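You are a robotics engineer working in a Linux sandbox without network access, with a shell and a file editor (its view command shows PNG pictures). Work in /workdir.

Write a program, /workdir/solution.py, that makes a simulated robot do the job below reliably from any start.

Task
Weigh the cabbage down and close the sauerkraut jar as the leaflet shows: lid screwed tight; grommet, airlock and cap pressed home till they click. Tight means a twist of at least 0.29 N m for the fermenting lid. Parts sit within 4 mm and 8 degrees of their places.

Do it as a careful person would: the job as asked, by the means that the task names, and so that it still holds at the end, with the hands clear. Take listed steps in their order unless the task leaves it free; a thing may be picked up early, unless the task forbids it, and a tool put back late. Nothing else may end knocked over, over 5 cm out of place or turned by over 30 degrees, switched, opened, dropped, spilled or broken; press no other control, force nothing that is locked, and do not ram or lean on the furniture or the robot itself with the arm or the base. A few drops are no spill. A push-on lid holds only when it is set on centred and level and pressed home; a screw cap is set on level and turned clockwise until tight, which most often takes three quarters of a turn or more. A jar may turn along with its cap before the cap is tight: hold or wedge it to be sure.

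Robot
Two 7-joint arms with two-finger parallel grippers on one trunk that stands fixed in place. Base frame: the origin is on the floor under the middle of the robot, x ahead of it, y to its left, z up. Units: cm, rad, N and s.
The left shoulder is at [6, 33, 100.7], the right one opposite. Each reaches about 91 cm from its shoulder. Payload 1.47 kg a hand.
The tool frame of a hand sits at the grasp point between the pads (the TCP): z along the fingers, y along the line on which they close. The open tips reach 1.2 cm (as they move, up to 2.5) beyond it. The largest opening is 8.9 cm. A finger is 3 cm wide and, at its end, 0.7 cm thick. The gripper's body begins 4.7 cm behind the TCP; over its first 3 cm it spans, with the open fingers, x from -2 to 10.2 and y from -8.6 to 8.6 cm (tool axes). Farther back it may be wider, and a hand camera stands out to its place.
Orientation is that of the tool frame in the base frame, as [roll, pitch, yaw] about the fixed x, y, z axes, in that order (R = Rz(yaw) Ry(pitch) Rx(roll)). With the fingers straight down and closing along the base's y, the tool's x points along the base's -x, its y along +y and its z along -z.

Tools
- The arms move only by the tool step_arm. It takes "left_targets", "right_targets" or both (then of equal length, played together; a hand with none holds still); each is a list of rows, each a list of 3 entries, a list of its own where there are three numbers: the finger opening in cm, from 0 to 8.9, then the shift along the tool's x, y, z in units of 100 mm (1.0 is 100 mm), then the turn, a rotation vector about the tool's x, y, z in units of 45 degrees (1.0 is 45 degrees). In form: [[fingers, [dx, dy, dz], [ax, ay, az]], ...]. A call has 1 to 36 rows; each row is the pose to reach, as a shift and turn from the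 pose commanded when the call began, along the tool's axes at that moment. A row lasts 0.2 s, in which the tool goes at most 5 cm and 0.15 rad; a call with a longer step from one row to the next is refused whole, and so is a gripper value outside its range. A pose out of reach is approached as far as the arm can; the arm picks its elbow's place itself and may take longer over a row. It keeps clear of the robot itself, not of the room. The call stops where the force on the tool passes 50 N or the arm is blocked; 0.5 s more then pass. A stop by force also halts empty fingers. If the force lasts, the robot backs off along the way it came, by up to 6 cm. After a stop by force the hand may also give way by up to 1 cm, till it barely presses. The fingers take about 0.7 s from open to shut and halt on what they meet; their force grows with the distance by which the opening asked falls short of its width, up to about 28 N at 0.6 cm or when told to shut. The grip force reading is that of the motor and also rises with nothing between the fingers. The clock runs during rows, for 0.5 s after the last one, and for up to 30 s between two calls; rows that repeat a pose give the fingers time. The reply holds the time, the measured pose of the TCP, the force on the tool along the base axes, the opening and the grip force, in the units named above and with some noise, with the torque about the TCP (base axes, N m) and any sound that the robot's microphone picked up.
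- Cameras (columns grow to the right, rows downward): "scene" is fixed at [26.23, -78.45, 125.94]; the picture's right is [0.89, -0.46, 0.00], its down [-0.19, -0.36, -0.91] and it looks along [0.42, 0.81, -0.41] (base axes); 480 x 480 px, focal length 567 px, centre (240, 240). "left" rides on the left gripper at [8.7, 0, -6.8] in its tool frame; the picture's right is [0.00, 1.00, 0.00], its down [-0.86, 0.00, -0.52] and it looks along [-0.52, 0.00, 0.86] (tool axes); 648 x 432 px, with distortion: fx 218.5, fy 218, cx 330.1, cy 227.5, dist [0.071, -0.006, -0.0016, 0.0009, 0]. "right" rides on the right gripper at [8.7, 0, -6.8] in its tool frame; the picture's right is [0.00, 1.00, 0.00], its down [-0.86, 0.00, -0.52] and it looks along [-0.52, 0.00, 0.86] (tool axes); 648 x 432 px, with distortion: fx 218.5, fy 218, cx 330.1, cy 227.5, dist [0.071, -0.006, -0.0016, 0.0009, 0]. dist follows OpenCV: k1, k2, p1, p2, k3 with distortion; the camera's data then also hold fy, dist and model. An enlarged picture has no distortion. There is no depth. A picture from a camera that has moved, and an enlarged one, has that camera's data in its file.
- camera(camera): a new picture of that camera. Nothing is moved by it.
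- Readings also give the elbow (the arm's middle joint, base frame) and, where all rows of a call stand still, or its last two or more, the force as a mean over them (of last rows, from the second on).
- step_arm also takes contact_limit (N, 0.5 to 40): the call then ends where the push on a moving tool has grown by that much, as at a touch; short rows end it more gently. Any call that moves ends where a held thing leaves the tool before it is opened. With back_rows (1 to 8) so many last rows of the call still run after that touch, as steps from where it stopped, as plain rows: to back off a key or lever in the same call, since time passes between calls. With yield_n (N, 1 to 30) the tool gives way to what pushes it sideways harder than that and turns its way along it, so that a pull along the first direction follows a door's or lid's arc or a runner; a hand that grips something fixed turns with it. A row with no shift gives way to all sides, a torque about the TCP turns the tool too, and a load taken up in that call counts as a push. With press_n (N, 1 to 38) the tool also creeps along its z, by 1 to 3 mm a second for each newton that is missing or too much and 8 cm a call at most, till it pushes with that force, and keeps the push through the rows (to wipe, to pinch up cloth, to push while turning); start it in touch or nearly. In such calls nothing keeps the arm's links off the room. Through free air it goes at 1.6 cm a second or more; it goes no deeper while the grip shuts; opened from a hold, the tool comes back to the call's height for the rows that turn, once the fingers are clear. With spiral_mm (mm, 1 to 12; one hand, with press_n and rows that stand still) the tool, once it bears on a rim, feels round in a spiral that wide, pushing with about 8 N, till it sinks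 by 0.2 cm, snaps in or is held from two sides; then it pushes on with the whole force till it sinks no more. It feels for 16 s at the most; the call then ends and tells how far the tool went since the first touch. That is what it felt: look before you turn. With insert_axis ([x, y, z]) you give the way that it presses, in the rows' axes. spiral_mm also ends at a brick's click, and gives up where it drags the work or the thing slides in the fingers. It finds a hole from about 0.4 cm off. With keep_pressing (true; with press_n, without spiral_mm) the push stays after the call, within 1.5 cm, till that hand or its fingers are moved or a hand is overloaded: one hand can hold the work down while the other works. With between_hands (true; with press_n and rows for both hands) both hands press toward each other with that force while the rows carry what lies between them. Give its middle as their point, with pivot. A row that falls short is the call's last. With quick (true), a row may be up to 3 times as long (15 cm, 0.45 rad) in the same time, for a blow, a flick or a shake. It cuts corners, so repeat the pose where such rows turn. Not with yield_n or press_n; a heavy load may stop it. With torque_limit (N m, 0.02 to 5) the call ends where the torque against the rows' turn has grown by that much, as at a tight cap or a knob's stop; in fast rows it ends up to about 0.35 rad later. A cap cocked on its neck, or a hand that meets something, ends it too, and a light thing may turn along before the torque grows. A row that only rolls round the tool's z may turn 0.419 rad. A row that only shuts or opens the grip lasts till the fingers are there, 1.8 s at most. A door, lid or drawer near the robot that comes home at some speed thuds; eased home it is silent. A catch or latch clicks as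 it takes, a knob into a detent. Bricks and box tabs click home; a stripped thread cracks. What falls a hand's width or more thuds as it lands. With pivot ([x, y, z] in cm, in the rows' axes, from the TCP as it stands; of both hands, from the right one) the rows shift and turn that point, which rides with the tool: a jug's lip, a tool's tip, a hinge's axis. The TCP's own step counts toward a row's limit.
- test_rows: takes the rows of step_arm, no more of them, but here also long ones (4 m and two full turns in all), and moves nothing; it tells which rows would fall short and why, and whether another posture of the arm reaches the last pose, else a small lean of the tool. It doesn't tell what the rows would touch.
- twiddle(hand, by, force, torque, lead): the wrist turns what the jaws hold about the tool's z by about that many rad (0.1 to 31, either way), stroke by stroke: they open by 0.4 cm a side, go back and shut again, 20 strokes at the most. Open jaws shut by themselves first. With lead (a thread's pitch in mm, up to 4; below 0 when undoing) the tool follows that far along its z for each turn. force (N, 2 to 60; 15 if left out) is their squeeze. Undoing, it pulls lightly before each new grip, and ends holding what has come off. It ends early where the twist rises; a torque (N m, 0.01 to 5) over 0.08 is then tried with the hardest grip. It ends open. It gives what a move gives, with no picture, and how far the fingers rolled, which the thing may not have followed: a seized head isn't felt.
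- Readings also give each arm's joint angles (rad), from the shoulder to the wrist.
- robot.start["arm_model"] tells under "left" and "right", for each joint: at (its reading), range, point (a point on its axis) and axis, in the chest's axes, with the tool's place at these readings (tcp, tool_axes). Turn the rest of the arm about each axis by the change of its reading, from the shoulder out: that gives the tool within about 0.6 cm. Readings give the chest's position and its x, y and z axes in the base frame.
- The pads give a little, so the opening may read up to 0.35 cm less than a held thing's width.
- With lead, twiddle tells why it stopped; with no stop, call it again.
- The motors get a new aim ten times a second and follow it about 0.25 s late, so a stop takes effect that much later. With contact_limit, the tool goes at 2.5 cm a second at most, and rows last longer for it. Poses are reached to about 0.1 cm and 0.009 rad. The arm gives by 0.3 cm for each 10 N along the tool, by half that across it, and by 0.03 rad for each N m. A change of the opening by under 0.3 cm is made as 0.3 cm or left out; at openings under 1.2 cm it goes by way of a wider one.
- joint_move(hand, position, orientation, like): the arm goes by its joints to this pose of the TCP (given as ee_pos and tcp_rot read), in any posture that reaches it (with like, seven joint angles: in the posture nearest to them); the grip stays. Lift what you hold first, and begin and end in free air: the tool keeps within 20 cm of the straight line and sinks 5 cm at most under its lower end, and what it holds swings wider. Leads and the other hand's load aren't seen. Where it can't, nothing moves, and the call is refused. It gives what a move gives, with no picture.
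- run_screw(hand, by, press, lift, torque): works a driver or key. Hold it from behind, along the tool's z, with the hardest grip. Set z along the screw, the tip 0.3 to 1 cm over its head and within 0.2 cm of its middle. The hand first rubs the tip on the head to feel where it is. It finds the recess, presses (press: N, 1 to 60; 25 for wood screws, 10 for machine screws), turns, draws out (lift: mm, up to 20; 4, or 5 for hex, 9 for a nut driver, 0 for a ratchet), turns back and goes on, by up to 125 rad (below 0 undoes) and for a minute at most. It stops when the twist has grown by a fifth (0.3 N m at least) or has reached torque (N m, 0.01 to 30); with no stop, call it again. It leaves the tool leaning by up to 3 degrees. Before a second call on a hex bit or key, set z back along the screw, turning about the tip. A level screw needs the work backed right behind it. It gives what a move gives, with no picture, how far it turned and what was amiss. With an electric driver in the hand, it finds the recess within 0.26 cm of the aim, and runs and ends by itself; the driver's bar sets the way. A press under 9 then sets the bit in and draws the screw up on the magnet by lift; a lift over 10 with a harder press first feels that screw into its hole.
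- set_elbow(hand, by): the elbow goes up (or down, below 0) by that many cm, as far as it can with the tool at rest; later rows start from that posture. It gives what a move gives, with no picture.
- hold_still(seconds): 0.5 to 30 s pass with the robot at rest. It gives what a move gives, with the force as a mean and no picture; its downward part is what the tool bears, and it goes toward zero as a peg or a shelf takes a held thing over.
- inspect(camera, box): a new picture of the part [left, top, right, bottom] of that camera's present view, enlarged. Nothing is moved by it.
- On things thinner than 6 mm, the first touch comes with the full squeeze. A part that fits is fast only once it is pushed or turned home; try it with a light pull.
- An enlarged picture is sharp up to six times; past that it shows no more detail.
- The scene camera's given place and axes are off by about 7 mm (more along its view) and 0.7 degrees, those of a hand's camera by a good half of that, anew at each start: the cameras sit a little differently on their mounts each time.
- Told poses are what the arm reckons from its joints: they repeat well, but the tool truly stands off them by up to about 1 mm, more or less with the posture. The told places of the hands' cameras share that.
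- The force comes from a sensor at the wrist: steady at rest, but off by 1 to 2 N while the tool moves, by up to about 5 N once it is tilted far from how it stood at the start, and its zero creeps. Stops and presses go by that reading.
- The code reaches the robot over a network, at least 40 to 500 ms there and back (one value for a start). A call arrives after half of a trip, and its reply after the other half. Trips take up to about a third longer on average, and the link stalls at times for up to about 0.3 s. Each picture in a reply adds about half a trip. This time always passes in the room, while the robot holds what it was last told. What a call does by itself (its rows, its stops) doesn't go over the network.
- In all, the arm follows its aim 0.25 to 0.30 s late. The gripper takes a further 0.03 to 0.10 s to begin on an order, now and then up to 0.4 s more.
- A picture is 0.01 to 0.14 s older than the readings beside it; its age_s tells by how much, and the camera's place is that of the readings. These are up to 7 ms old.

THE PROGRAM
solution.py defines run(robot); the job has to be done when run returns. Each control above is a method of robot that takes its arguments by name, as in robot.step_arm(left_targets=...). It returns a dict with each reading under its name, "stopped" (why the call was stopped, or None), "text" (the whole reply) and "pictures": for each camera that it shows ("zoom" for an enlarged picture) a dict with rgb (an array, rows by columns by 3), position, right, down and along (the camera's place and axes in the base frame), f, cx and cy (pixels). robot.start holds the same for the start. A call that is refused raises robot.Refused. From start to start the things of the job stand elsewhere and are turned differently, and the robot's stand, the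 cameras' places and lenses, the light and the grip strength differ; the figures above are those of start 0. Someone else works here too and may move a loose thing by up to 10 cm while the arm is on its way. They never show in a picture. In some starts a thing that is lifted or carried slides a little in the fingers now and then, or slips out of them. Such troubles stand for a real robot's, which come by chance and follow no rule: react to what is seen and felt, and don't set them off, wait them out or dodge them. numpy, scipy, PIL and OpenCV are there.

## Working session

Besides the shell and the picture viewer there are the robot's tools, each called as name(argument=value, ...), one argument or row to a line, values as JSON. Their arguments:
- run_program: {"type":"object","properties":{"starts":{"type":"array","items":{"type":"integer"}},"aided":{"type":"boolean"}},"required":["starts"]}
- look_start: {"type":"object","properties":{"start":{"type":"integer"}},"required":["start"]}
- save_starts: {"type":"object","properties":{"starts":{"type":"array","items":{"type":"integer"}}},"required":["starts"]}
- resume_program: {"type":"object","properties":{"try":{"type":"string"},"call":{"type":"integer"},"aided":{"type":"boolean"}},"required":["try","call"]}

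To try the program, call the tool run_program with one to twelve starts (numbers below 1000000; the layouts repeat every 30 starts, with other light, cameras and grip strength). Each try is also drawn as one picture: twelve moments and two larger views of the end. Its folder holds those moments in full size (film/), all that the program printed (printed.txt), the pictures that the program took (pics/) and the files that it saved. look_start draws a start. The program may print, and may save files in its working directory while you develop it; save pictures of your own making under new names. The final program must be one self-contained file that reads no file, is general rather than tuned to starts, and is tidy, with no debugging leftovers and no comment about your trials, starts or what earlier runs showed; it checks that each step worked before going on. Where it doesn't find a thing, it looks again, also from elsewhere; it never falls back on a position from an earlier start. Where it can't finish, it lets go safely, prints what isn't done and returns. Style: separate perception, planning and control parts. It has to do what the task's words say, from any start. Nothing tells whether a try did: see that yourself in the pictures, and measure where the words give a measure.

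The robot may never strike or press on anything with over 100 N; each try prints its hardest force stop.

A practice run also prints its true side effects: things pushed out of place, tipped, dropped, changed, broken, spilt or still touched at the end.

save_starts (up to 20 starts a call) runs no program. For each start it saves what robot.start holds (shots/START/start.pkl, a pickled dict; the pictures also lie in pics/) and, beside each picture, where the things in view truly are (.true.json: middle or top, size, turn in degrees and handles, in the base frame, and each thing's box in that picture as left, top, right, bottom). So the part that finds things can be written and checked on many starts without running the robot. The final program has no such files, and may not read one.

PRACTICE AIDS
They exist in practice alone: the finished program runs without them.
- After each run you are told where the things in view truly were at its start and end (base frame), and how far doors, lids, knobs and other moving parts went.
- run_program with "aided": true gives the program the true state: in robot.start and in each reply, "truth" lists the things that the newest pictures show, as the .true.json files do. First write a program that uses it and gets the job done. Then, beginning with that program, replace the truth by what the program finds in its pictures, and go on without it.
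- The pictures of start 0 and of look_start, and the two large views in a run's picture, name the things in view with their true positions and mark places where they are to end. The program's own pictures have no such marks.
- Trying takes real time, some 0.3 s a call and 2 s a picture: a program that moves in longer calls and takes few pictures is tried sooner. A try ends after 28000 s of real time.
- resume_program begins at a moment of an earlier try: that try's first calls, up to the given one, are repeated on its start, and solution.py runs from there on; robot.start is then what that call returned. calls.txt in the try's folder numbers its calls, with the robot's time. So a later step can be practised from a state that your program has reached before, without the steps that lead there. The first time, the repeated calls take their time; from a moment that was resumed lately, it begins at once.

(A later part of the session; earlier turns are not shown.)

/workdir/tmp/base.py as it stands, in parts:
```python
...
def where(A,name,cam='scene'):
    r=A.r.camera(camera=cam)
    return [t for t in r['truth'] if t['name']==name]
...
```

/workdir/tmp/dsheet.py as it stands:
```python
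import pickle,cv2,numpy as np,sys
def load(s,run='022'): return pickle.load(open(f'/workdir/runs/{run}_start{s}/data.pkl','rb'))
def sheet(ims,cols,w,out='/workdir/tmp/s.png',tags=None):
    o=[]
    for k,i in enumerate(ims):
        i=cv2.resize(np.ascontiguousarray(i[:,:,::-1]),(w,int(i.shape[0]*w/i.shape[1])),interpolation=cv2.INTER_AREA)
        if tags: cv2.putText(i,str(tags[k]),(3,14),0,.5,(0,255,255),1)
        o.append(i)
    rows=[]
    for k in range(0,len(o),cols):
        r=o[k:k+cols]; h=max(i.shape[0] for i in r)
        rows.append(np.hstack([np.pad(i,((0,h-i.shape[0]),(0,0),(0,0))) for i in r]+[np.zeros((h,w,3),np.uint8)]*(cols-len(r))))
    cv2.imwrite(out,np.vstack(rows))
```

View /workdir/tmp/s.png

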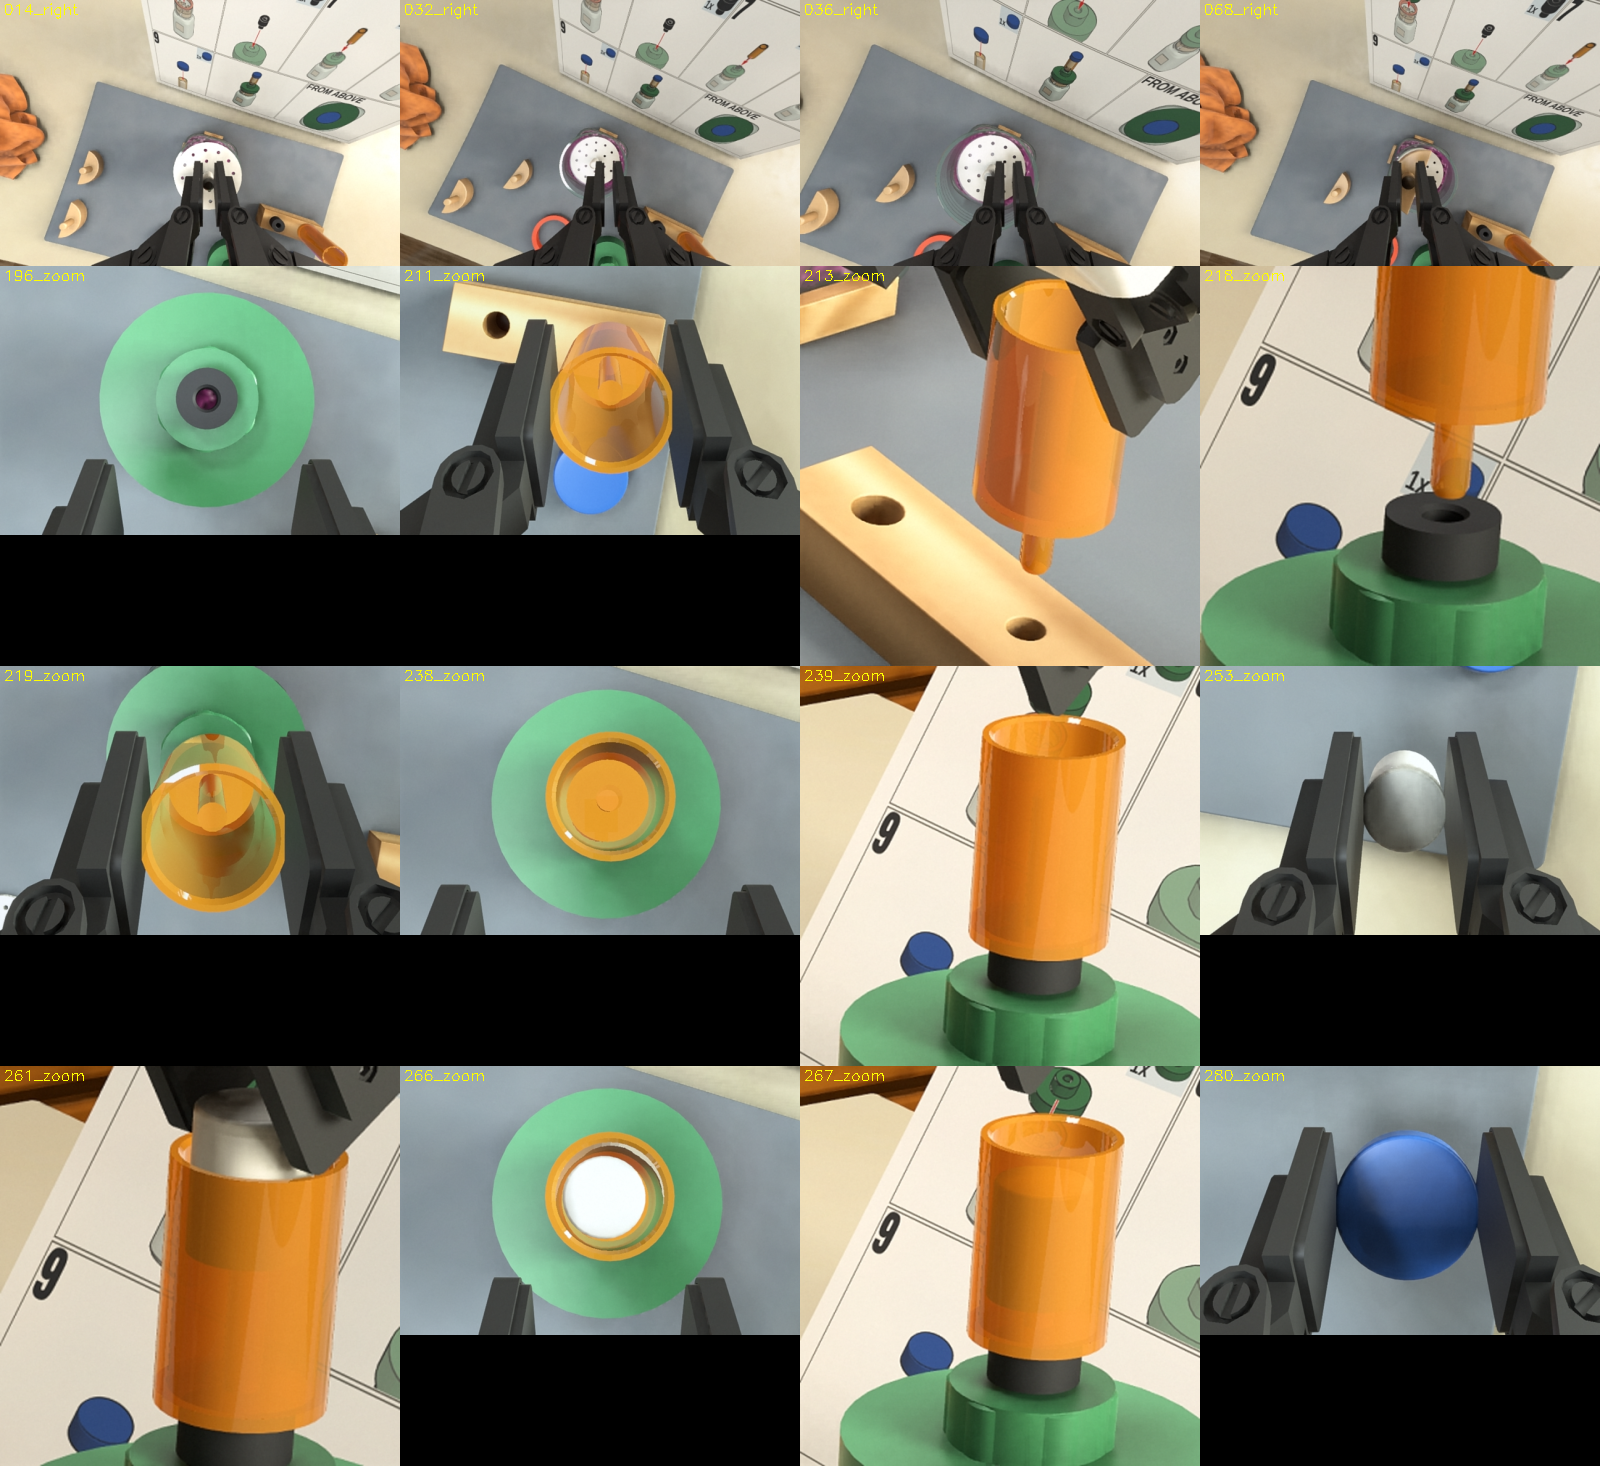

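```bash
cd /workdir; python3 -c "
import sys; sys.path.insert(0,'tmp')
from dsheet import *
from scipy.spatial.transform import Rotation as Rot
S=[2,3,5,7,8,13]
D={s:load(s) for s in S}
for s in S+[0,1,30,31]:
  d=pickle.load(open(f'shots/{s}/start.pkl','rb')); p=d['pictures']['right']
  R=Rot.from_euler('xyz',d['right_tcp_rot']).as_matrix()
  print(s,p['f'],p['cx'],p['cy'],p['dist'][:2],np.round(R.T@(np.array(p['position'])-d['right_ee_pos']),2),np.round(R.T@p['along'],4),np.round(R.T@p['right'],4),p['rgb'].shape)
sheet([D[s][0]['pic']['rgb'] for s in S]+[D[2][k]['pic']['rgb'] for k in (1,2,3)]+[D[s][5]['pic']['rgb'] for s in (2,3,5)],3,540)
"
```

```text
2 218.5 330.1 227.5 [ 0.071 -0.006] [ 8.56 -0.09 -6.91] [-5.169e-01  4.000e-04  8.561e-01] [1.e-03 1.e+00 1.e-04] (432, 648, 3)
3 218.5 330.1 227.5 [ 0.071 -0.006] [ 8.78  0.04 -6.88] [-5.182e-01 -6.000e-04  8.552e-01] [-1.4e-03  1.0e+00 -1.0e-04] (432, 648, 3)
5 218.5 330.1 227.5 [ 0.071 -0.006] [ 8.73  0.05 -6.86] [-5.167e-01 -4.000e-04  8.562e-01] [0.0012 1.     0.0013] (432, 648, 3)
7 218.5 330.1 227.5 [ 0.071 -0.006] [ 8.75  0.08 -6.89] [-5.153e-01  3.000e-04  8.570e-01] [7.e-04 1.e+00 0.e+00] (432, 648, 3)
8 218.5 330.1 227.5 [ 0.071 -0.006] [ 8.75  0.09 -6.9 ] [-5.165e-01  1.000e-04  8.563e-01] [-2.e-04  1.e+00 -2.e-04] (432, 648, 3)
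13 218.5 330.1 227.5 [ 0.071 -0.006] [ 8.75 -0.05 -6.89] [-5.171e-01 -7.000e-04  8.560e-01] [3.e-04 1.e+00 1.e-03] (432, 648, 3)
0 218.5 330.1 227.5 [ 0.071 -0.006] [ 8.63  0.08 -6.83] [-0.5164 -0.0012  0.8563] [1.0e-04 1.0e+00 1.5e-03] (432, 648, 3)
1 218.5 330.1 227.5 [ 0.071 -0.006] [ 8.57 -0.03 -6.89] [-5.148e-01  4.000e-04  8.573e-01] [1.2e-03 1.0e+00 4.0e-04] (432, 648, 3)
30 218.5 330.1 227.5 [ 0.071 -0.006] [ 8.55  0.01 -6.85] [-0.5175  0.0014  0.8558] [ 1.7e-03  1.0e+00 -6.0e-04] (432, 648, 3)
31 218.5 330.1 227.5 [ 0.071 -0.006] [ 8.57 -0.07 -6.87] [-0.5176  0.0009  0.8556] [3.2e-03 1.0e+00 9.0e-04] (432, 648, 3)
```

View /workdir/tmp/s.png

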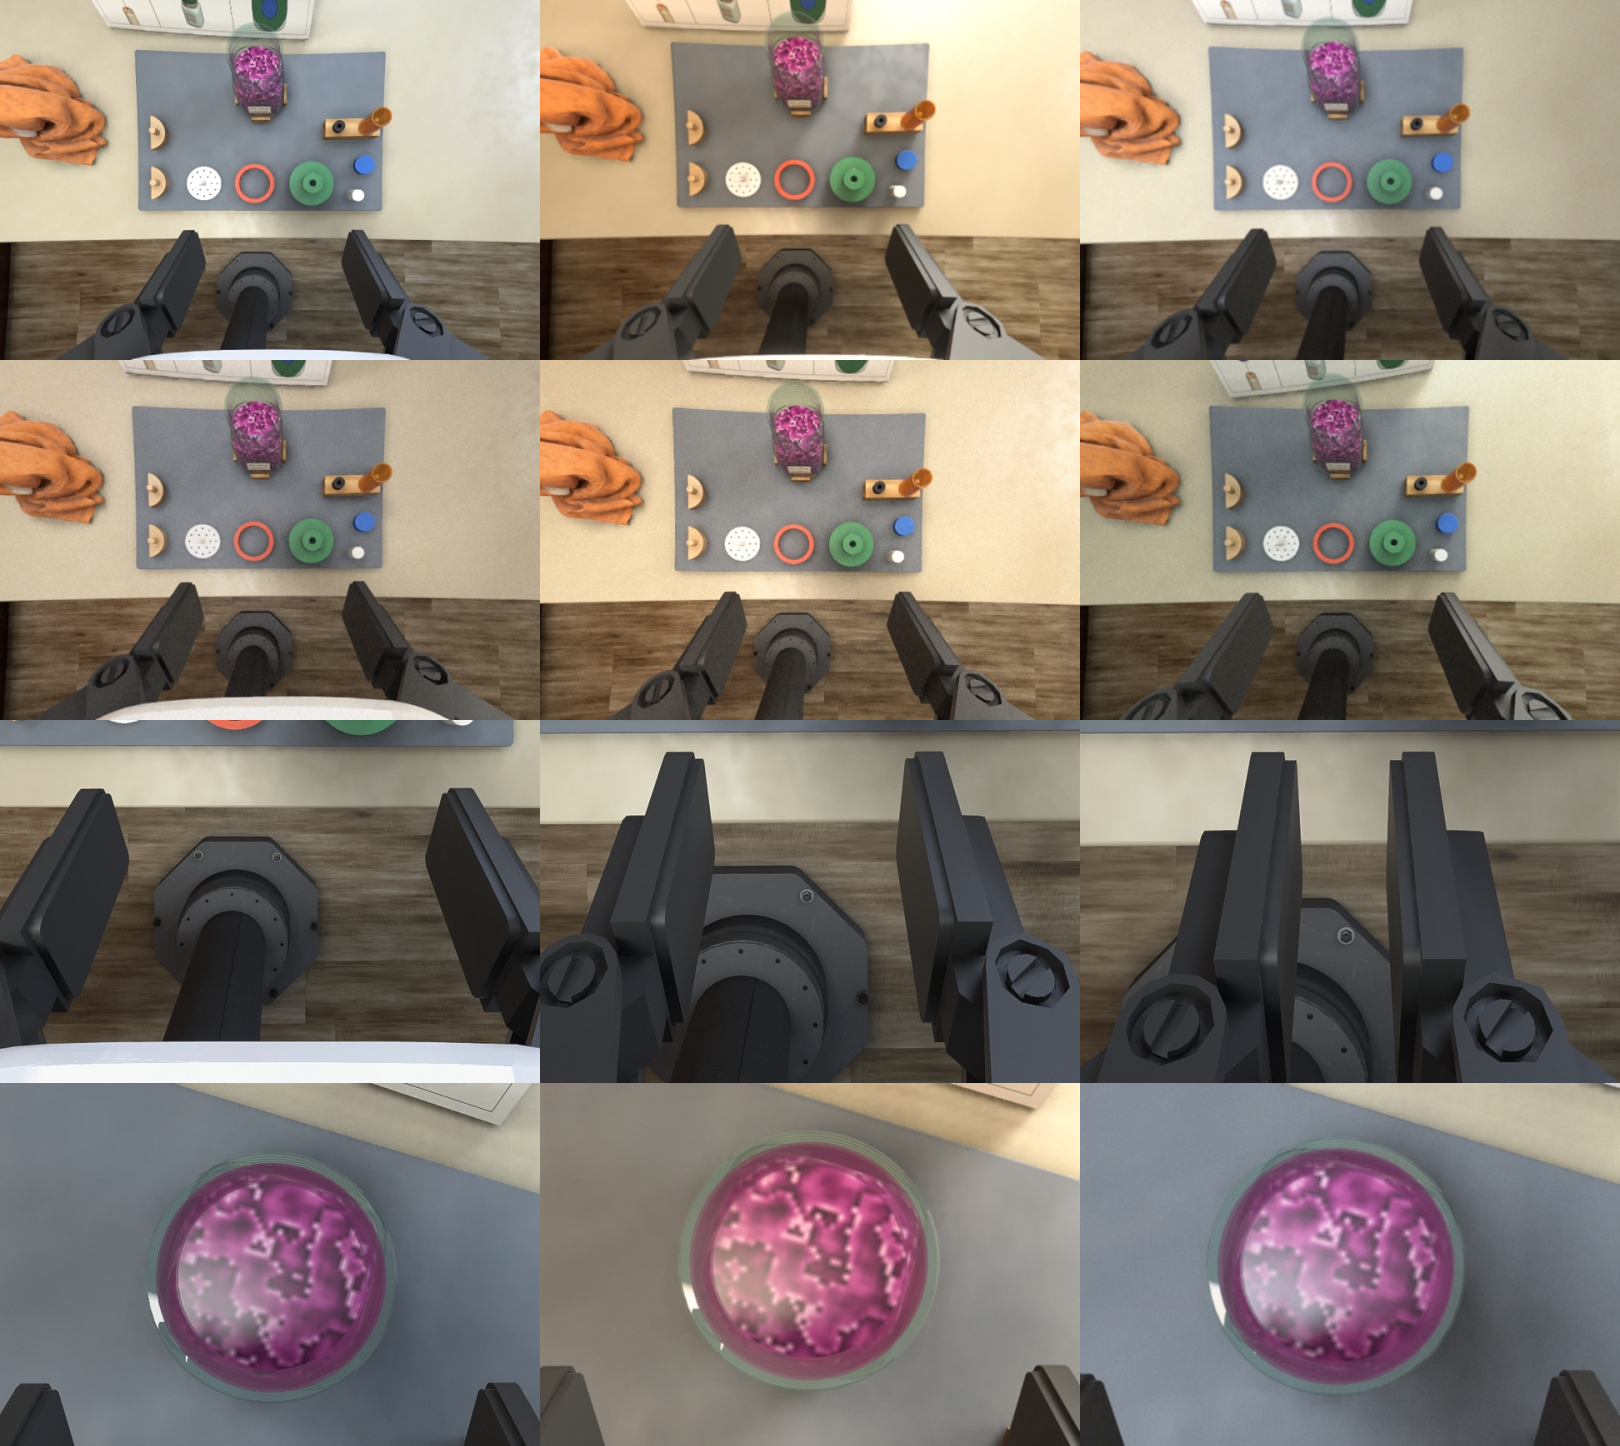

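```bash
mkdir -p /workdir/src; cd /workdir; cat > src/a_base.py <<'EOF'
"""Weigh the cabbage down and close the sauerkraut jar with its fermenting lid and airlock.

The parts go on in the leaflet's order: press disc, two half weights, sealing ring, lid,
grommet, airlock cup, float bell, dust cap. Only their shapes and colours are known beforehand;
all places come from the hand cameras and from touch. Units: cm, rad, N, N m.
"""
from dataclasses import dataclass, field

import cv2
import numpy as np
from scipy.ndimage import gaussian_filter1d
from scipy.optimize import least_squares
from scipy.spatial.transform import Rotation

# ======================================================================================
# Geometry
# ======================================================================================

UP = np.array([0.0, 0.0, 1.0])
DEG = np.pi / 180


def turn(vector):
    return Rotation.from_rotvec(vector).as_matrix()


def turn_of(matrix):
    return Rotation.from_matrix(matrix).as_rotvec()


def direction(angle):
    return np.array([np.cos(angle), np.sin(angle), 0.0])


def bearing(vector):
    return np.arctan2(vector[1], vector[0])


def wrap(angle):
    return (angle + np.pi) % (2 * np.pi) - np.pi


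def apart(a, b):
    """Level distance between places."""
    return np.linalg.norm((np.asarray(a) - b)[..., :2], axis=-1)


@dataclass
class Pose:
    place: np.ndarray
    axes: np.ndarray = field(default_factory=lambda: np.eye(3))

    def __matmul__(self, other):
        return Pose(self.carry(other.place), self.axes @ other.axes)

    def carry(self, points):
        return np.asarray(points) @ self.axes.T + self.place

    def inverse(self):
        return Pose(-self.place @ self.axes, self.axes.T)

    def shifted(self, step):
        return Pose(self.place + step, self.axes)

    def turned(self, vector, about):
        matrix = turn(vector)
        return Pose(about + matrix @ (self.place - about), matrix @ self.axes)

    @property
    def yaw(self):
        return bearing(self.axes[:, 0])

    @property
    def tilt(self):
        return np.arccos(np.clip(self.axes[2, 2], -1, 1))


def upright(place, yaw=0.0):
    return Pose(np.array(place, float), turn(UP * yaw))

EOF
cat > src/b_parts.py <<'EOF'

# ======================================================================================
# What the things look like. A thing's frame has its origin in the middle of its foot.
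# ======================================================================================

# A tint weighs the logarithms of red, green and blue; a clear edge is a step of about 1 in it.
RED = np.array([2.0, -2.0, 0.0])
GREEN = np.array([-2.0, 4.0, -2.0])
BLUE = np.array([-2.0, 0.0, 2.0])
ORANGE = np.array([1.2, 0.4, -1.6])
TAN = np.array([4.0, 0.0, -3.0])
PURPLE = np.array([1.2, -2.4, 1.2])
BRIGHT = np.array([0.8, 1.7, 0.0])
DARK = np.array([-1.0, -1.0, 0.0])


@dataclass
class Wall:
    """An upright wall: its ground plan with outward normals, its heights, and its side's tint."""
    points: np.ndarray
    normals: np.ndarray
    low: float
    high: float
    tint: np.ndarray


def arc(radius, start=0.0, end=2 * np.pi, count=48, centre=(0.0, 0.0)):
    angles = start + (end - start) * (np.arange(count) + 0.5) / count
    normals = np.stack([np.cos(angles), np.sin(angles), 0 * angles], 1)
    return radius * normals + [*centre, 0.0], normals


def round_wall(radius, low, high, tint, count=48):
    return Wall(*arc(radius, count=count), low, high, tint)


def bore_wall(radius, low, high, tint, count=32):
    points, normals = arc(radius, count=count)
    return Wall(points, -normals, low, high, tint)


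def flat_wall(half_length, distance, angle, low, high, tint, count=20):
    along = np.linspace(-half_length, half_length, count)[:, None] * direction(angle + np.pi / 2)
    return Wall(along + distance * direction(angle), np.tile(direction(angle), (count, 1)), low, high, tint)


@dataclass
class Thing:
    name: str
    radius: float
    height: float
    walls: list
    spot: tuple                # a point of it that shows its tint
    round: bool = True


JAR = Thing("jar", 6.0, 12.6, [round_wall(3.85, 12.6, 12.6, PURPLE, 96)], (0, 0, 8.6))
CABBAGE = Thing("cabbage", 6.0, 8.6, [flat_wall(2.6, 4.25, k * np.pi / 2, 0.6, 8.6, PURPLE) for k in range(4)],
                (0, 0, 8.6), round=False)
DISC = Thing("press disc", 3.7, 3.5, [round_wall(3.7, 0.0, 0.25, BRIGHT, 96)], (2.0, 0, 0.25))
WEIGHT = Thing("half weight", 3.7, 3.0,
               [Wall(*arc(3.6, -1.33, 1.33, 40, (-1.9, 0.0)), 0.1, 1.4, TAN),
                flat_wall(3.2, 1.2, np.pi, 0.1, 1.4, TAN, 28)], (0.0, 0, 1.5), round=False)
RING = Thing("sealing ring", 4.25, 0.9, [round_wall(4.25, 0.65, 0.9, RED, 72), bore_wall(3.4, 0.0, 0.9, RED, 48)],
             (3.8, 0, 0.9))
LID = Thing("lid", 4.7, 3.2, [round_wall(4.7, 0.0, 1.7, GREEN, 72), bore_wall(0.75, 3.2, 3.2, BRIGHT)], (3.0, 0, 1.7))
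GROMMET = Thing("grommet", 1.15, 1.9, [round_wall(1.15, 0.8, 1.9, DARK)], (0.8, 0, 1.9))
CUP = Thing("airlock cup", 1.7, 7.3, [round_wall(1.7, 2.0, 7.3, ORANGE, 72)], (0, 0, 5.0))
BELL = Thing("float bell", 1.2, 3.0, [round_wall(1.2, 0.0, 2.9, BRIGHT)], (0, 0, 3.0))
CAP = Thing("dust cap", 2.05, 1.2, [round_wall(2.05, 0.0, 1.1, BLUE, 72)], (0, 0, 1.2))

EOF
cat > src/c_percep.py <<'EOF'

# ======================================================================================
# Perception
# ======================================================================================

def camera_pose(picture):
    return Pose(np.array(picture["position"], float),
                np.array([picture["right"], picture["down"], picture["along"]], float).T)


class View:
    """A picture with its camera's pose and lens."""

    def __init__(self, picture, camera, hides=None):
        self.camera = camera
        self.hides = hides or (lambda points: np.zeros(points.shape[:-1], bool))
        self.focal = np.array([picture["f"], picture.get("fy", picture["f"])])
        self.centre = np.array([picture["cx"], picture["cy"]])
        self.distortion = picture.get("dist")
        self.rgb = np.asarray(picture["rgb"], np.float32) + 12
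        self.logs = np.log(cv2.GaussianBlur(self.rgb, (0, 0), 0.8))
        self.logs -= np.median(self.logs[::4, ::4].reshape(-1, 3), axis=0)

    def project(self, points):
        local = (np.asarray(points) - self.camera.place) @ self.camera.axes
        flat = np.clip(local[..., :2] / np.maximum(local[..., 2:], 0.1), -2, 2)
        if self.distortion is not None:
            k1, k2, p1, p2, k3 = self.distortion
            x, y = flat[..., 0], flat[..., 1]
            r2 = x * x + y * y
            gain = 1 + r2 * (k1 + r2 * (k2 + r2 * k3))
            flat = np.stack([x * gain + 2 * p1 * x * y + p2 * (r2 + 2 * x * x),
                             y * gain + p1 * (r2 + 2 * y * y) + 2 * p2 * x * y], -1)
        return flat * self.focal + self.centre

    def shows(self, pixels):
        return np.all((pixels > 2) & (pixels < np.array(self.rgb.shape[1::-1]) - 3), axis=-1)

    @staticmethod
    def sample(image, pixels):
        """The image at pixels of shape (rows, columns, 2)."""
        maps = np.asarray(pixels - 0.5, np.float32)
        return np.concatenate([cv2.remap(image, maps[k:k + 30000], None, cv2.INTER_LINEAR,
                                         borderMode=cv2.BORDER_REPLICATE) for k in range(0, len(maps), 30000)])

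    def tint_map(self, tint):
        return self.logs @ tint.astype(np.float32)


def silhouette(wall, places, axes, eye):
    """Where a wall meets what lies behind it: its foot on the side facing the eye, else its top."""
    normals = wall.normals @ axes.T
    points = places[:, None] + wall.points @ axes.T
    facing = np.sum((eye - points) * normals, -1) > 0
    return points + np.where(facing, wall.low, wall.high)[..., None] * axes[:, 2], normals


def outline_scores(view, thing, places, axes, gap):
    """For each place, how much of the thing's outline shows the right step in tint (up to 1)."""
    total, count = 0.0, 0
    for wall in thing.walls:
        skip = max(1, len(wall.points) // 24)
        sparse = Wall(wall.points[::skip], wall.normals[::skip], wall.low, wall.high, wall.tint)
        points, normals = silhouette(sparse, places, axes, view.camera.place)
        tints = view.tint_map(wall.tint)
        inner, outer = view.project(points - gap * normals), view.project(points + gap * normals)
        steps = np.clip(view.sample(tints, inner) - view.sample(tints, outer), -0.5, 1) * view.shows(outer)
        total = total + steps.sum(1) * skip
        count += len(wall.points)
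    return total / count


def grid(centre, half_sizes, steps):
    spans = [c + np.arange(-int(h / s), int(h / s) + 1) * s
             for c, h, s in zip(centre, half_sizes, np.broadcast_to(steps, 3))]
    return np.stack(np.meshgrid(*spans, indexing="ij"), -1).reshape(-1, 3)


def search(view, thing, places, attitudes, gap, keep=1):
    """The best matches among the places and attitudes, well apart, as (score, pose)."""
    found = []
    for axes in attitudes:
        spots = view.project(places + axes @ thing.spot)
        tinted = view.sample(view.tint_map(thing.walls[0].tint), spots[:, None])[:, 0] > -0.1
        likely = places[tinted & view.shows(spots)]
        if len(likely):
            scores = outline_scores(view, thing, likely, axes, gap)
            found += [(scores[k], Pose(likely[k], axes)) for k in np.argsort(-scores)[:40 * keep]]
    best = []
    for score, pose in sorted(found, key=lambda match: -match[0]):
        if len(best) < keep and all(apart(pose.place, other.place) > thing.radius for _, other in best):
            best.append((score, pose))
    return best


def find_edges(view, wall, pose, reach):
    """Edges near a wall's outline: (outline points, their pull per cm moved, offsets in cm, found)."""
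    points, normals = silhouette(wall, pose.place[None], pose.axes, view.camera.place)
    points = points[0]
    pixels = view.project(points)
    slopes = np.stack([view.project(points + 0.01 * axis) - pixels for axis in np.eye(3)], -1) / 0.01
    tangents = np.einsum("nij,nj->ni", slopes, np.cross(pose.axes[:, 2], normals))
    across = np.stack([tangents[:, 1], -tangents[:, 0]], 1) / np.linalg.norm(tangents, axis=1, keepdims=True)
    across *= np.sign(np.einsum("ni,nij,nj->n", across, slopes, normals))[:, None]
    pulls = np.einsum("ni,nij->nj", across, slopes)
    scale = np.linalg.norm(pulls, axis=1)
    usable = view.shows(pixels) & ~view.hides(points)

    span = max(2.0, reach * np.median(scale))
    offsets = np.arange(-int(span) - 6, int(span) + 7.0)
    profiles = view.sample(view.rgb, pixels[:, None] + offsets[:, None] * across[:, None])
    steps = -4 * gaussian_filter1d(profiles, 1.3, axis=1, order=1) / gaussian_filter1d(profiles, 5, axis=1)
    steps = steps @ wall.tint
    peaks = (steps >= np.roll(steps, 1, 1)) & (steps > np.roll(steps, -1, 1)) & (np.abs(offsets) <= span)
    at = np.argmax(np.where(peaks, steps, 0) * np.exp(-0.5 * (offsets / span) ** 2), 1).clip(1, len(offsets) - 2)
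    before, peak, after = (steps[np.arange(len(at)), at + k] for k in (-1, 0, 1))
    fine = offsets[at] + 0.5 * (before - after) / np.minimum(before - 2 * peak + after, -1e-6)
    found = (peak > 0.2) & (np.abs(fine) <= span + 1)
    return points[usable], (pulls / scale[:, None])[usable], (fine / scale)[usable], found[usable]


def refine(view, thing, guess, loose_z=0.2, loose_tilt=0.0, reach=0.4):
    """Fit the thing's outline to the picture's edges. Gives the pose and the share of outline seen."""
    pixel = np.linalg.norm(guess.place - view.camera.place) / view.focal[0]
    noise = max(0.015, 0.7 * pixel)
    loose = np.array([2.0, 2.0, loose_z, loose_tilt, loose_tilt, 0.0 if thing.round else 0.5]) + 1e-5
    middle = np.array([0, 0, thing.height / 2])
    change, pose, support = np.zeros(6), guess, 0.0
    for window in np.maximum(reach * np.array([1, 1, 0.5, 0.5, 0.25, 0.25]), 4 * noise):
        points, pulls, offsets, found = (np.concatenate(column) for column in zip(
            *(find_edges(view, wall, pose, window) for wall in thing.walls)))
        if found.sum() < 10:
            return guess, 0.0
        jacobian = np.hstack([pulls, np.cross(points - pose.carry(middle), pulls)])[found]
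        step = np.zeros(6)
        for tolerance in np.geomspace(window, max(2 * noise, window / 5), 6):
            weights = 1 / (1 + ((offsets[found] - jacobian @ step) / tolerance) ** 2) ** 2 / (4 * noise) ** 2
            step = np.linalg.solve(jacobian.T * weights @ jacobian + np.diag(loose ** -2.0),
                                   jacobian.T @ (weights * offsets[found]) - change / loose ** 2)
        change += step
        pose = guess.turned(change[3:], guess.carry(middle)).shifted(change[:3])
        support = np.sum(np.abs(offsets[found] - jacobian @ step) < 2.5 * noise) / len(found)
    return pose, support


def locate(view, thing, guess, doubt, loose_z=0.2, loose_tilt=0.0):
    """The thing's pose within `doubt` cm of the guess, and the share of its outline seen."""
    step = max(0.1, doubt / 10)
    yaws = [0.0] if thing.round else np.arange(-20, 21, 4) * DEG
    matches = search(view, thing, grid(guess.place, (doubt, doubt, 0), step),
                     [turn(UP * yaw) @ guess.axes for yaw in yaws], 1.5 * step)
    if not matches:
        return guess, 0.0
    return refine(view, thing, matches[0][1], loose_z, loose_tilt, 2.5 * step)

EOF
cat > tmp/t1.py <<'EOF'
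import sys,time; sys.path.insert(0,'tmp')
from dsheet import *
for f in('a_base','b_parts','c_percep'): exec(open(f'src/{f}.py').read())
np.set_printoptions(precision=2,suppress=True,linewidth=150)
S=[2,3,5,7,8,13]
TR={'sauerkraut jar':(JAR,[81.5,-9,75],0),'half weight2':(WEIGHT,[73,12.4+.25,75],-90),'half weight':(WEIGHT,[62.5,12.4+.25,75],-90),'press disc':(DISC,[62.5,3.5,75],0),'sealing ring':(RING,[62.5,-7.6,75],0),'fermenting lid':(LID,[62.5,-19.8,75],0),'float bell':(BELL,[60,-29,75],0),'dust cap':(CAP,[66.5,-31.2,75],0),'airlock cup':(CUP,[74,-30.8,75.3],0),'rubber grommet':(GROMMET,[74,-25,76.5],0)}
def draw(v,th,pose,im=None):
    im=np.clip(v.rgb-12,0,255).astype(np.uint8) if im is None else im
    for w in th.walls:
        for p in v.project(silhouette(w,pose.place[None],pose.axes,v.camera.place)[0][0]): cv2.circle(im,(int((p[0]-.5)*8),int((p[1]-.5)*8)),10,(255,255,0),-1,8,3)
    return im
if __name__=='__main__':
  ims=[]
  for s in S:
    print('start',s)
    for d in load(s):
        if d['tag'] not in TR: continue
        th,P,yaw=TR[d['tag']]; v=View(d['pic'],camera_pose(d['pic'])); t=time.time()
        pose,sup=locate(v,th,upright(P,yaw*DEG),1.5,loose_z=1)
        e=(pose.place-P)@v.camera.axes
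        print(f'  {th.name:13s}',e,f'sup {sup:.2f} yaw {pose.yaw/DEG:.1f} depth {(pose.place-v.camera.place)@v.camera.axes[:,2]:.1f} t {time.time()-t:.2f}')
        if s==3: ims.append(draw(v,th,pose))
  sheet(ims,4,400)
EOF
python3 tmp/t1.py
```

```text
start 2
  jar           [0.07 0.19 0.24] sup 1.00 yaw 0.0 depth 29.9 t 0.01
  jar           [0.11 0.23 0.24] sup 1.00 yaw -0.0 depth 37.0 t 0.01
  half weight   [0.08 0.25 0.21] sup 1.00 yaw -89.9 depth 23.3 t 0.05
  half weight   [0.09 0.26 0.25] sup 1.00 yaw -89.9 depth 23.4 t 0.04
  press disc    [0.1  0.25 0.24] sup 1.00 yaw -0.0 depth 22.9 t 0.01
  sealing ring  [0.11 0.24 0.15] sup 1.00 yaw 0.0 depth 22.2 t 0.01
  lid           [0.11 0.21 0.14] sup 1.00 yaw -0.0 depth 22.4 t 0.01
  float bell    [0.04 0.22 0.21] sup 1.00 yaw -0.0 depth 22.3 t 0.01
  dust cap      [0.04 0.19 0.17] sup 1.00 yaw -0.0 depth 22.5 t 0.01
  airlock cup   [ 0.05  0.17 -0.  ] sup 1.00 yaw 0.0 depth 23.4 t 0.01
  grommet       [0.05 0.21 0.2 ] sup 1.00 yaw -0.0 depth 22.2 t 0.01
start 3
  jar           [-0.19 -0.05 -0.28] sup 1.00 yaw -0.0 depth 29.2 t 0.01
  jar           [-0.19 -0.11 -0.25] sup 1.00 yaw -0.0 depth 36.3 t 0.01
  half weight   [-0.22 -0.12 -0.42] sup 0.99 yaw -89.9 depth 22.5 t 0.05
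  half weight   [-0.19 -0.11 -0.37] sup 0.97 yaw -89.9 depth 22.6 t 0.05
  press disc    [-0.22 -0.09 -0.33] sup 1.00 yaw -0.0 depth 22.2 t 0.01
  sealing ring  [-0.23 -0.07 -0.45] sup 1.00 yaw 0.0 depth 21.5 t 0.01
  lid           [-0.17 -0.06 -0.42] sup 0.90 yaw 0.0 depth 21.8 t 0.01
  float bell    [-0.1  -0.06 -0.41] sup 1.00 yaw 0.0 depth 21.7 t 0.01
  dust cap      [-0.18 -0.06 -0.4 ] sup 0.93 yaw -0.0 depth 21.9 t 0.01
  airlock cup   [-0.18 -0.   -0.54] sup 1.00 yaw 0.0 depth 22.8 t 0.01
  grommet       [-0.14 -0.03 -0.35] sup 1.00 yaw -0.0 depth 21.6 t 0.01
start 5
  jar           [-0.64  0.08 -0.16] sup 1.00 yaw -0.0 depth 29.6 t 0.01
  jar           [-0.69 -0.01 -0.14] sup 1.00 yaw -0.0 depth 36.7 t 0.01
  half weight   [-0.69 -0.02 -0.32] sup 0.99 yaw -89.7 depth 22.8 t 0.05
  half weight   [-0.67  0.01 -0.29] sup 1.00 yaw -89.7 depth 22.8 t 0.05
  press disc    [-0.68  0.05 -0.26] sup 1.00 yaw 0.0 depth 22.4 t 0.01
  sealing ring  [-0.64  0.05 -0.36] sup 1.00 yaw -0.0 depth 21.7 t 0.01
  lid           [-0.56  0.09 -0.36] sup 1.00 yaw -0.0 depth 21.9 t 0.01
  float bell    [-0.56  0.08 -0.32] sup 1.00 yaw 0.0 depth 21.8 t 0.01
  dust cap      [-0.64  0.1  -0.29] sup 1.00 yaw 0.0 depth 22.0 t 0.01
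  airlock cup   [-0.58  0.1  -0.49] sup 0.97 yaw -0.0 depth 23.0 t 0.01
  grommet       [-0.61  0.1  -0.23] sup 1.00 yaw 0.0 depth 21.8 t 0.01
start 7
  jar           [-0.19 -0.18 -0.03] sup 1.00 yaw -0.0 depth 29.8 t 0.01
  jar           [-0.19 -0.14 -0.  ] sup 1.00 yaw -0.0 depth 36.9 t 0.01
  half weight   [-0.26 -0.2  -0.08] sup 0.97 yaw -89.7 depth 23.2 t 0.05
  half weight   [-0.26 -0.22 -0.09] sup 0.97 yaw -89.7 depth 23.1 t 0.05
  press disc    [-0.24 -0.21 -0.03] sup 1.00 yaw -0.0 depth 22.6 t 0.01
  sealing ring  [-0.22 -0.17 -0.12] sup 1.00 yaw 0.0 depth 22.0 t 0.01
  lid           [-0.21 -0.2  -0.11] sup 1.00 yaw 0.0 depth 22.3 t 0.01
  float bell    [-0.2  -0.16 -0.08] sup 1.00 yaw -0.0 depth 22.0 t 0.01
  dust cap      [-0.2  -0.16 -0.08] sup 1.00 yaw 0.0 depth 22.2 t 0.01
  airlock cup   [-0.19 -0.13 -0.27] sup 1.00 yaw 0.0 depth 23.1 t 0.01
  grommet       [-0.16 -0.14 -0.06] sup 1.00 yaw 0.0 depth 22.0 t 0.01
start 8
  jar           [-0.01  0.4  -0.02] sup 1.00 yaw 0.0 depth 29.7 t 0.01
  jar           [-0.09  0.4  -0.02] sup 1.00 yaw 0.0 depth 36.7 t 0.01
  half weight   [-0.11  0.36 -0.09] sup 0.97 yaw -90.1 depth 22.9 t 0.05
  half weight   [-0.12  0.33 -0.11] sup 0.99 yaw -90.2 depth 22.8 t 0.05
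  press disc    [-0.08  0.4  -0.08] sup 1.00 yaw 0.0 depth 22.4 t 0.01
  sealing ring  [-0.12  0.39 -0.16] sup 1.00 yaw -0.0 depth 21.7 t 0.01
  lid           [-0.1   0.39 -0.13] sup 0.99 yaw 0.0 depth 22.2 t 0.01
  float bell    [-0.05  0.42 -0.12] sup 1.00 yaw -0.0 depth 22.0 t 0.01
  dust cap      [-0.03  0.43 -0.09] sup 1.00 yaw -0.0 depth 22.2 t 0.01
  airlock cup   [ 0.01  0.42 -0.31] sup 1.00 yaw 0.0 depth 23.2 t 0.01
  grommet       [-0.01  0.44 -0.09] sup 1.00 yaw -0.0 depth 21.9 t 0.01
start 13
  jar           [ 0.05  0.22 -0.01] sup 0.57 yaw -0.0 depth 29.6 t 0.01
  jar           [-0.21  0.3  -1.04] sup 1.00 yaw 0.0 depth 35.7 t 0.01
  half weight   [-0.28  0.26 -1.13] sup 1.00 yaw -89.9 depth 21.9 t 0.05
  half weight   [-0.26  0.31 -1.16] sup 1.00 yaw -89.9 depth 21.9 t 0.05
  press disc    [-0.23  0.33 -1.14] sup 1.00 yaw 0.0 depth 21.4 t 0.01
  sealing ring  [-0.2   0.33 -1.2 ] sup 1.00 yaw 0.0 depth 20.8 t 0.01
  lid           [-0.19  0.32 -1.22] sup 0.92 yaw -0.0 depth 21.1 t 0.01
  float bell    [-0.19  0.3  -1.2 ] sup 1.00 yaw 0.0 depth 20.9 t 0.01
  dust cap      [-0.14  0.3  -1.16] sup 0.96 yaw 0.0 depth 21.1 t 0.01
  airlock cup   [-0.18  0.28 -1.33] sup 0.96 yaw -0.0 depth 22.1 t 0.01
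  grommet       [-0.18  0.28 -1.12] sup 1.00 yaw 0.0 depth 20.9 t 0.01
```

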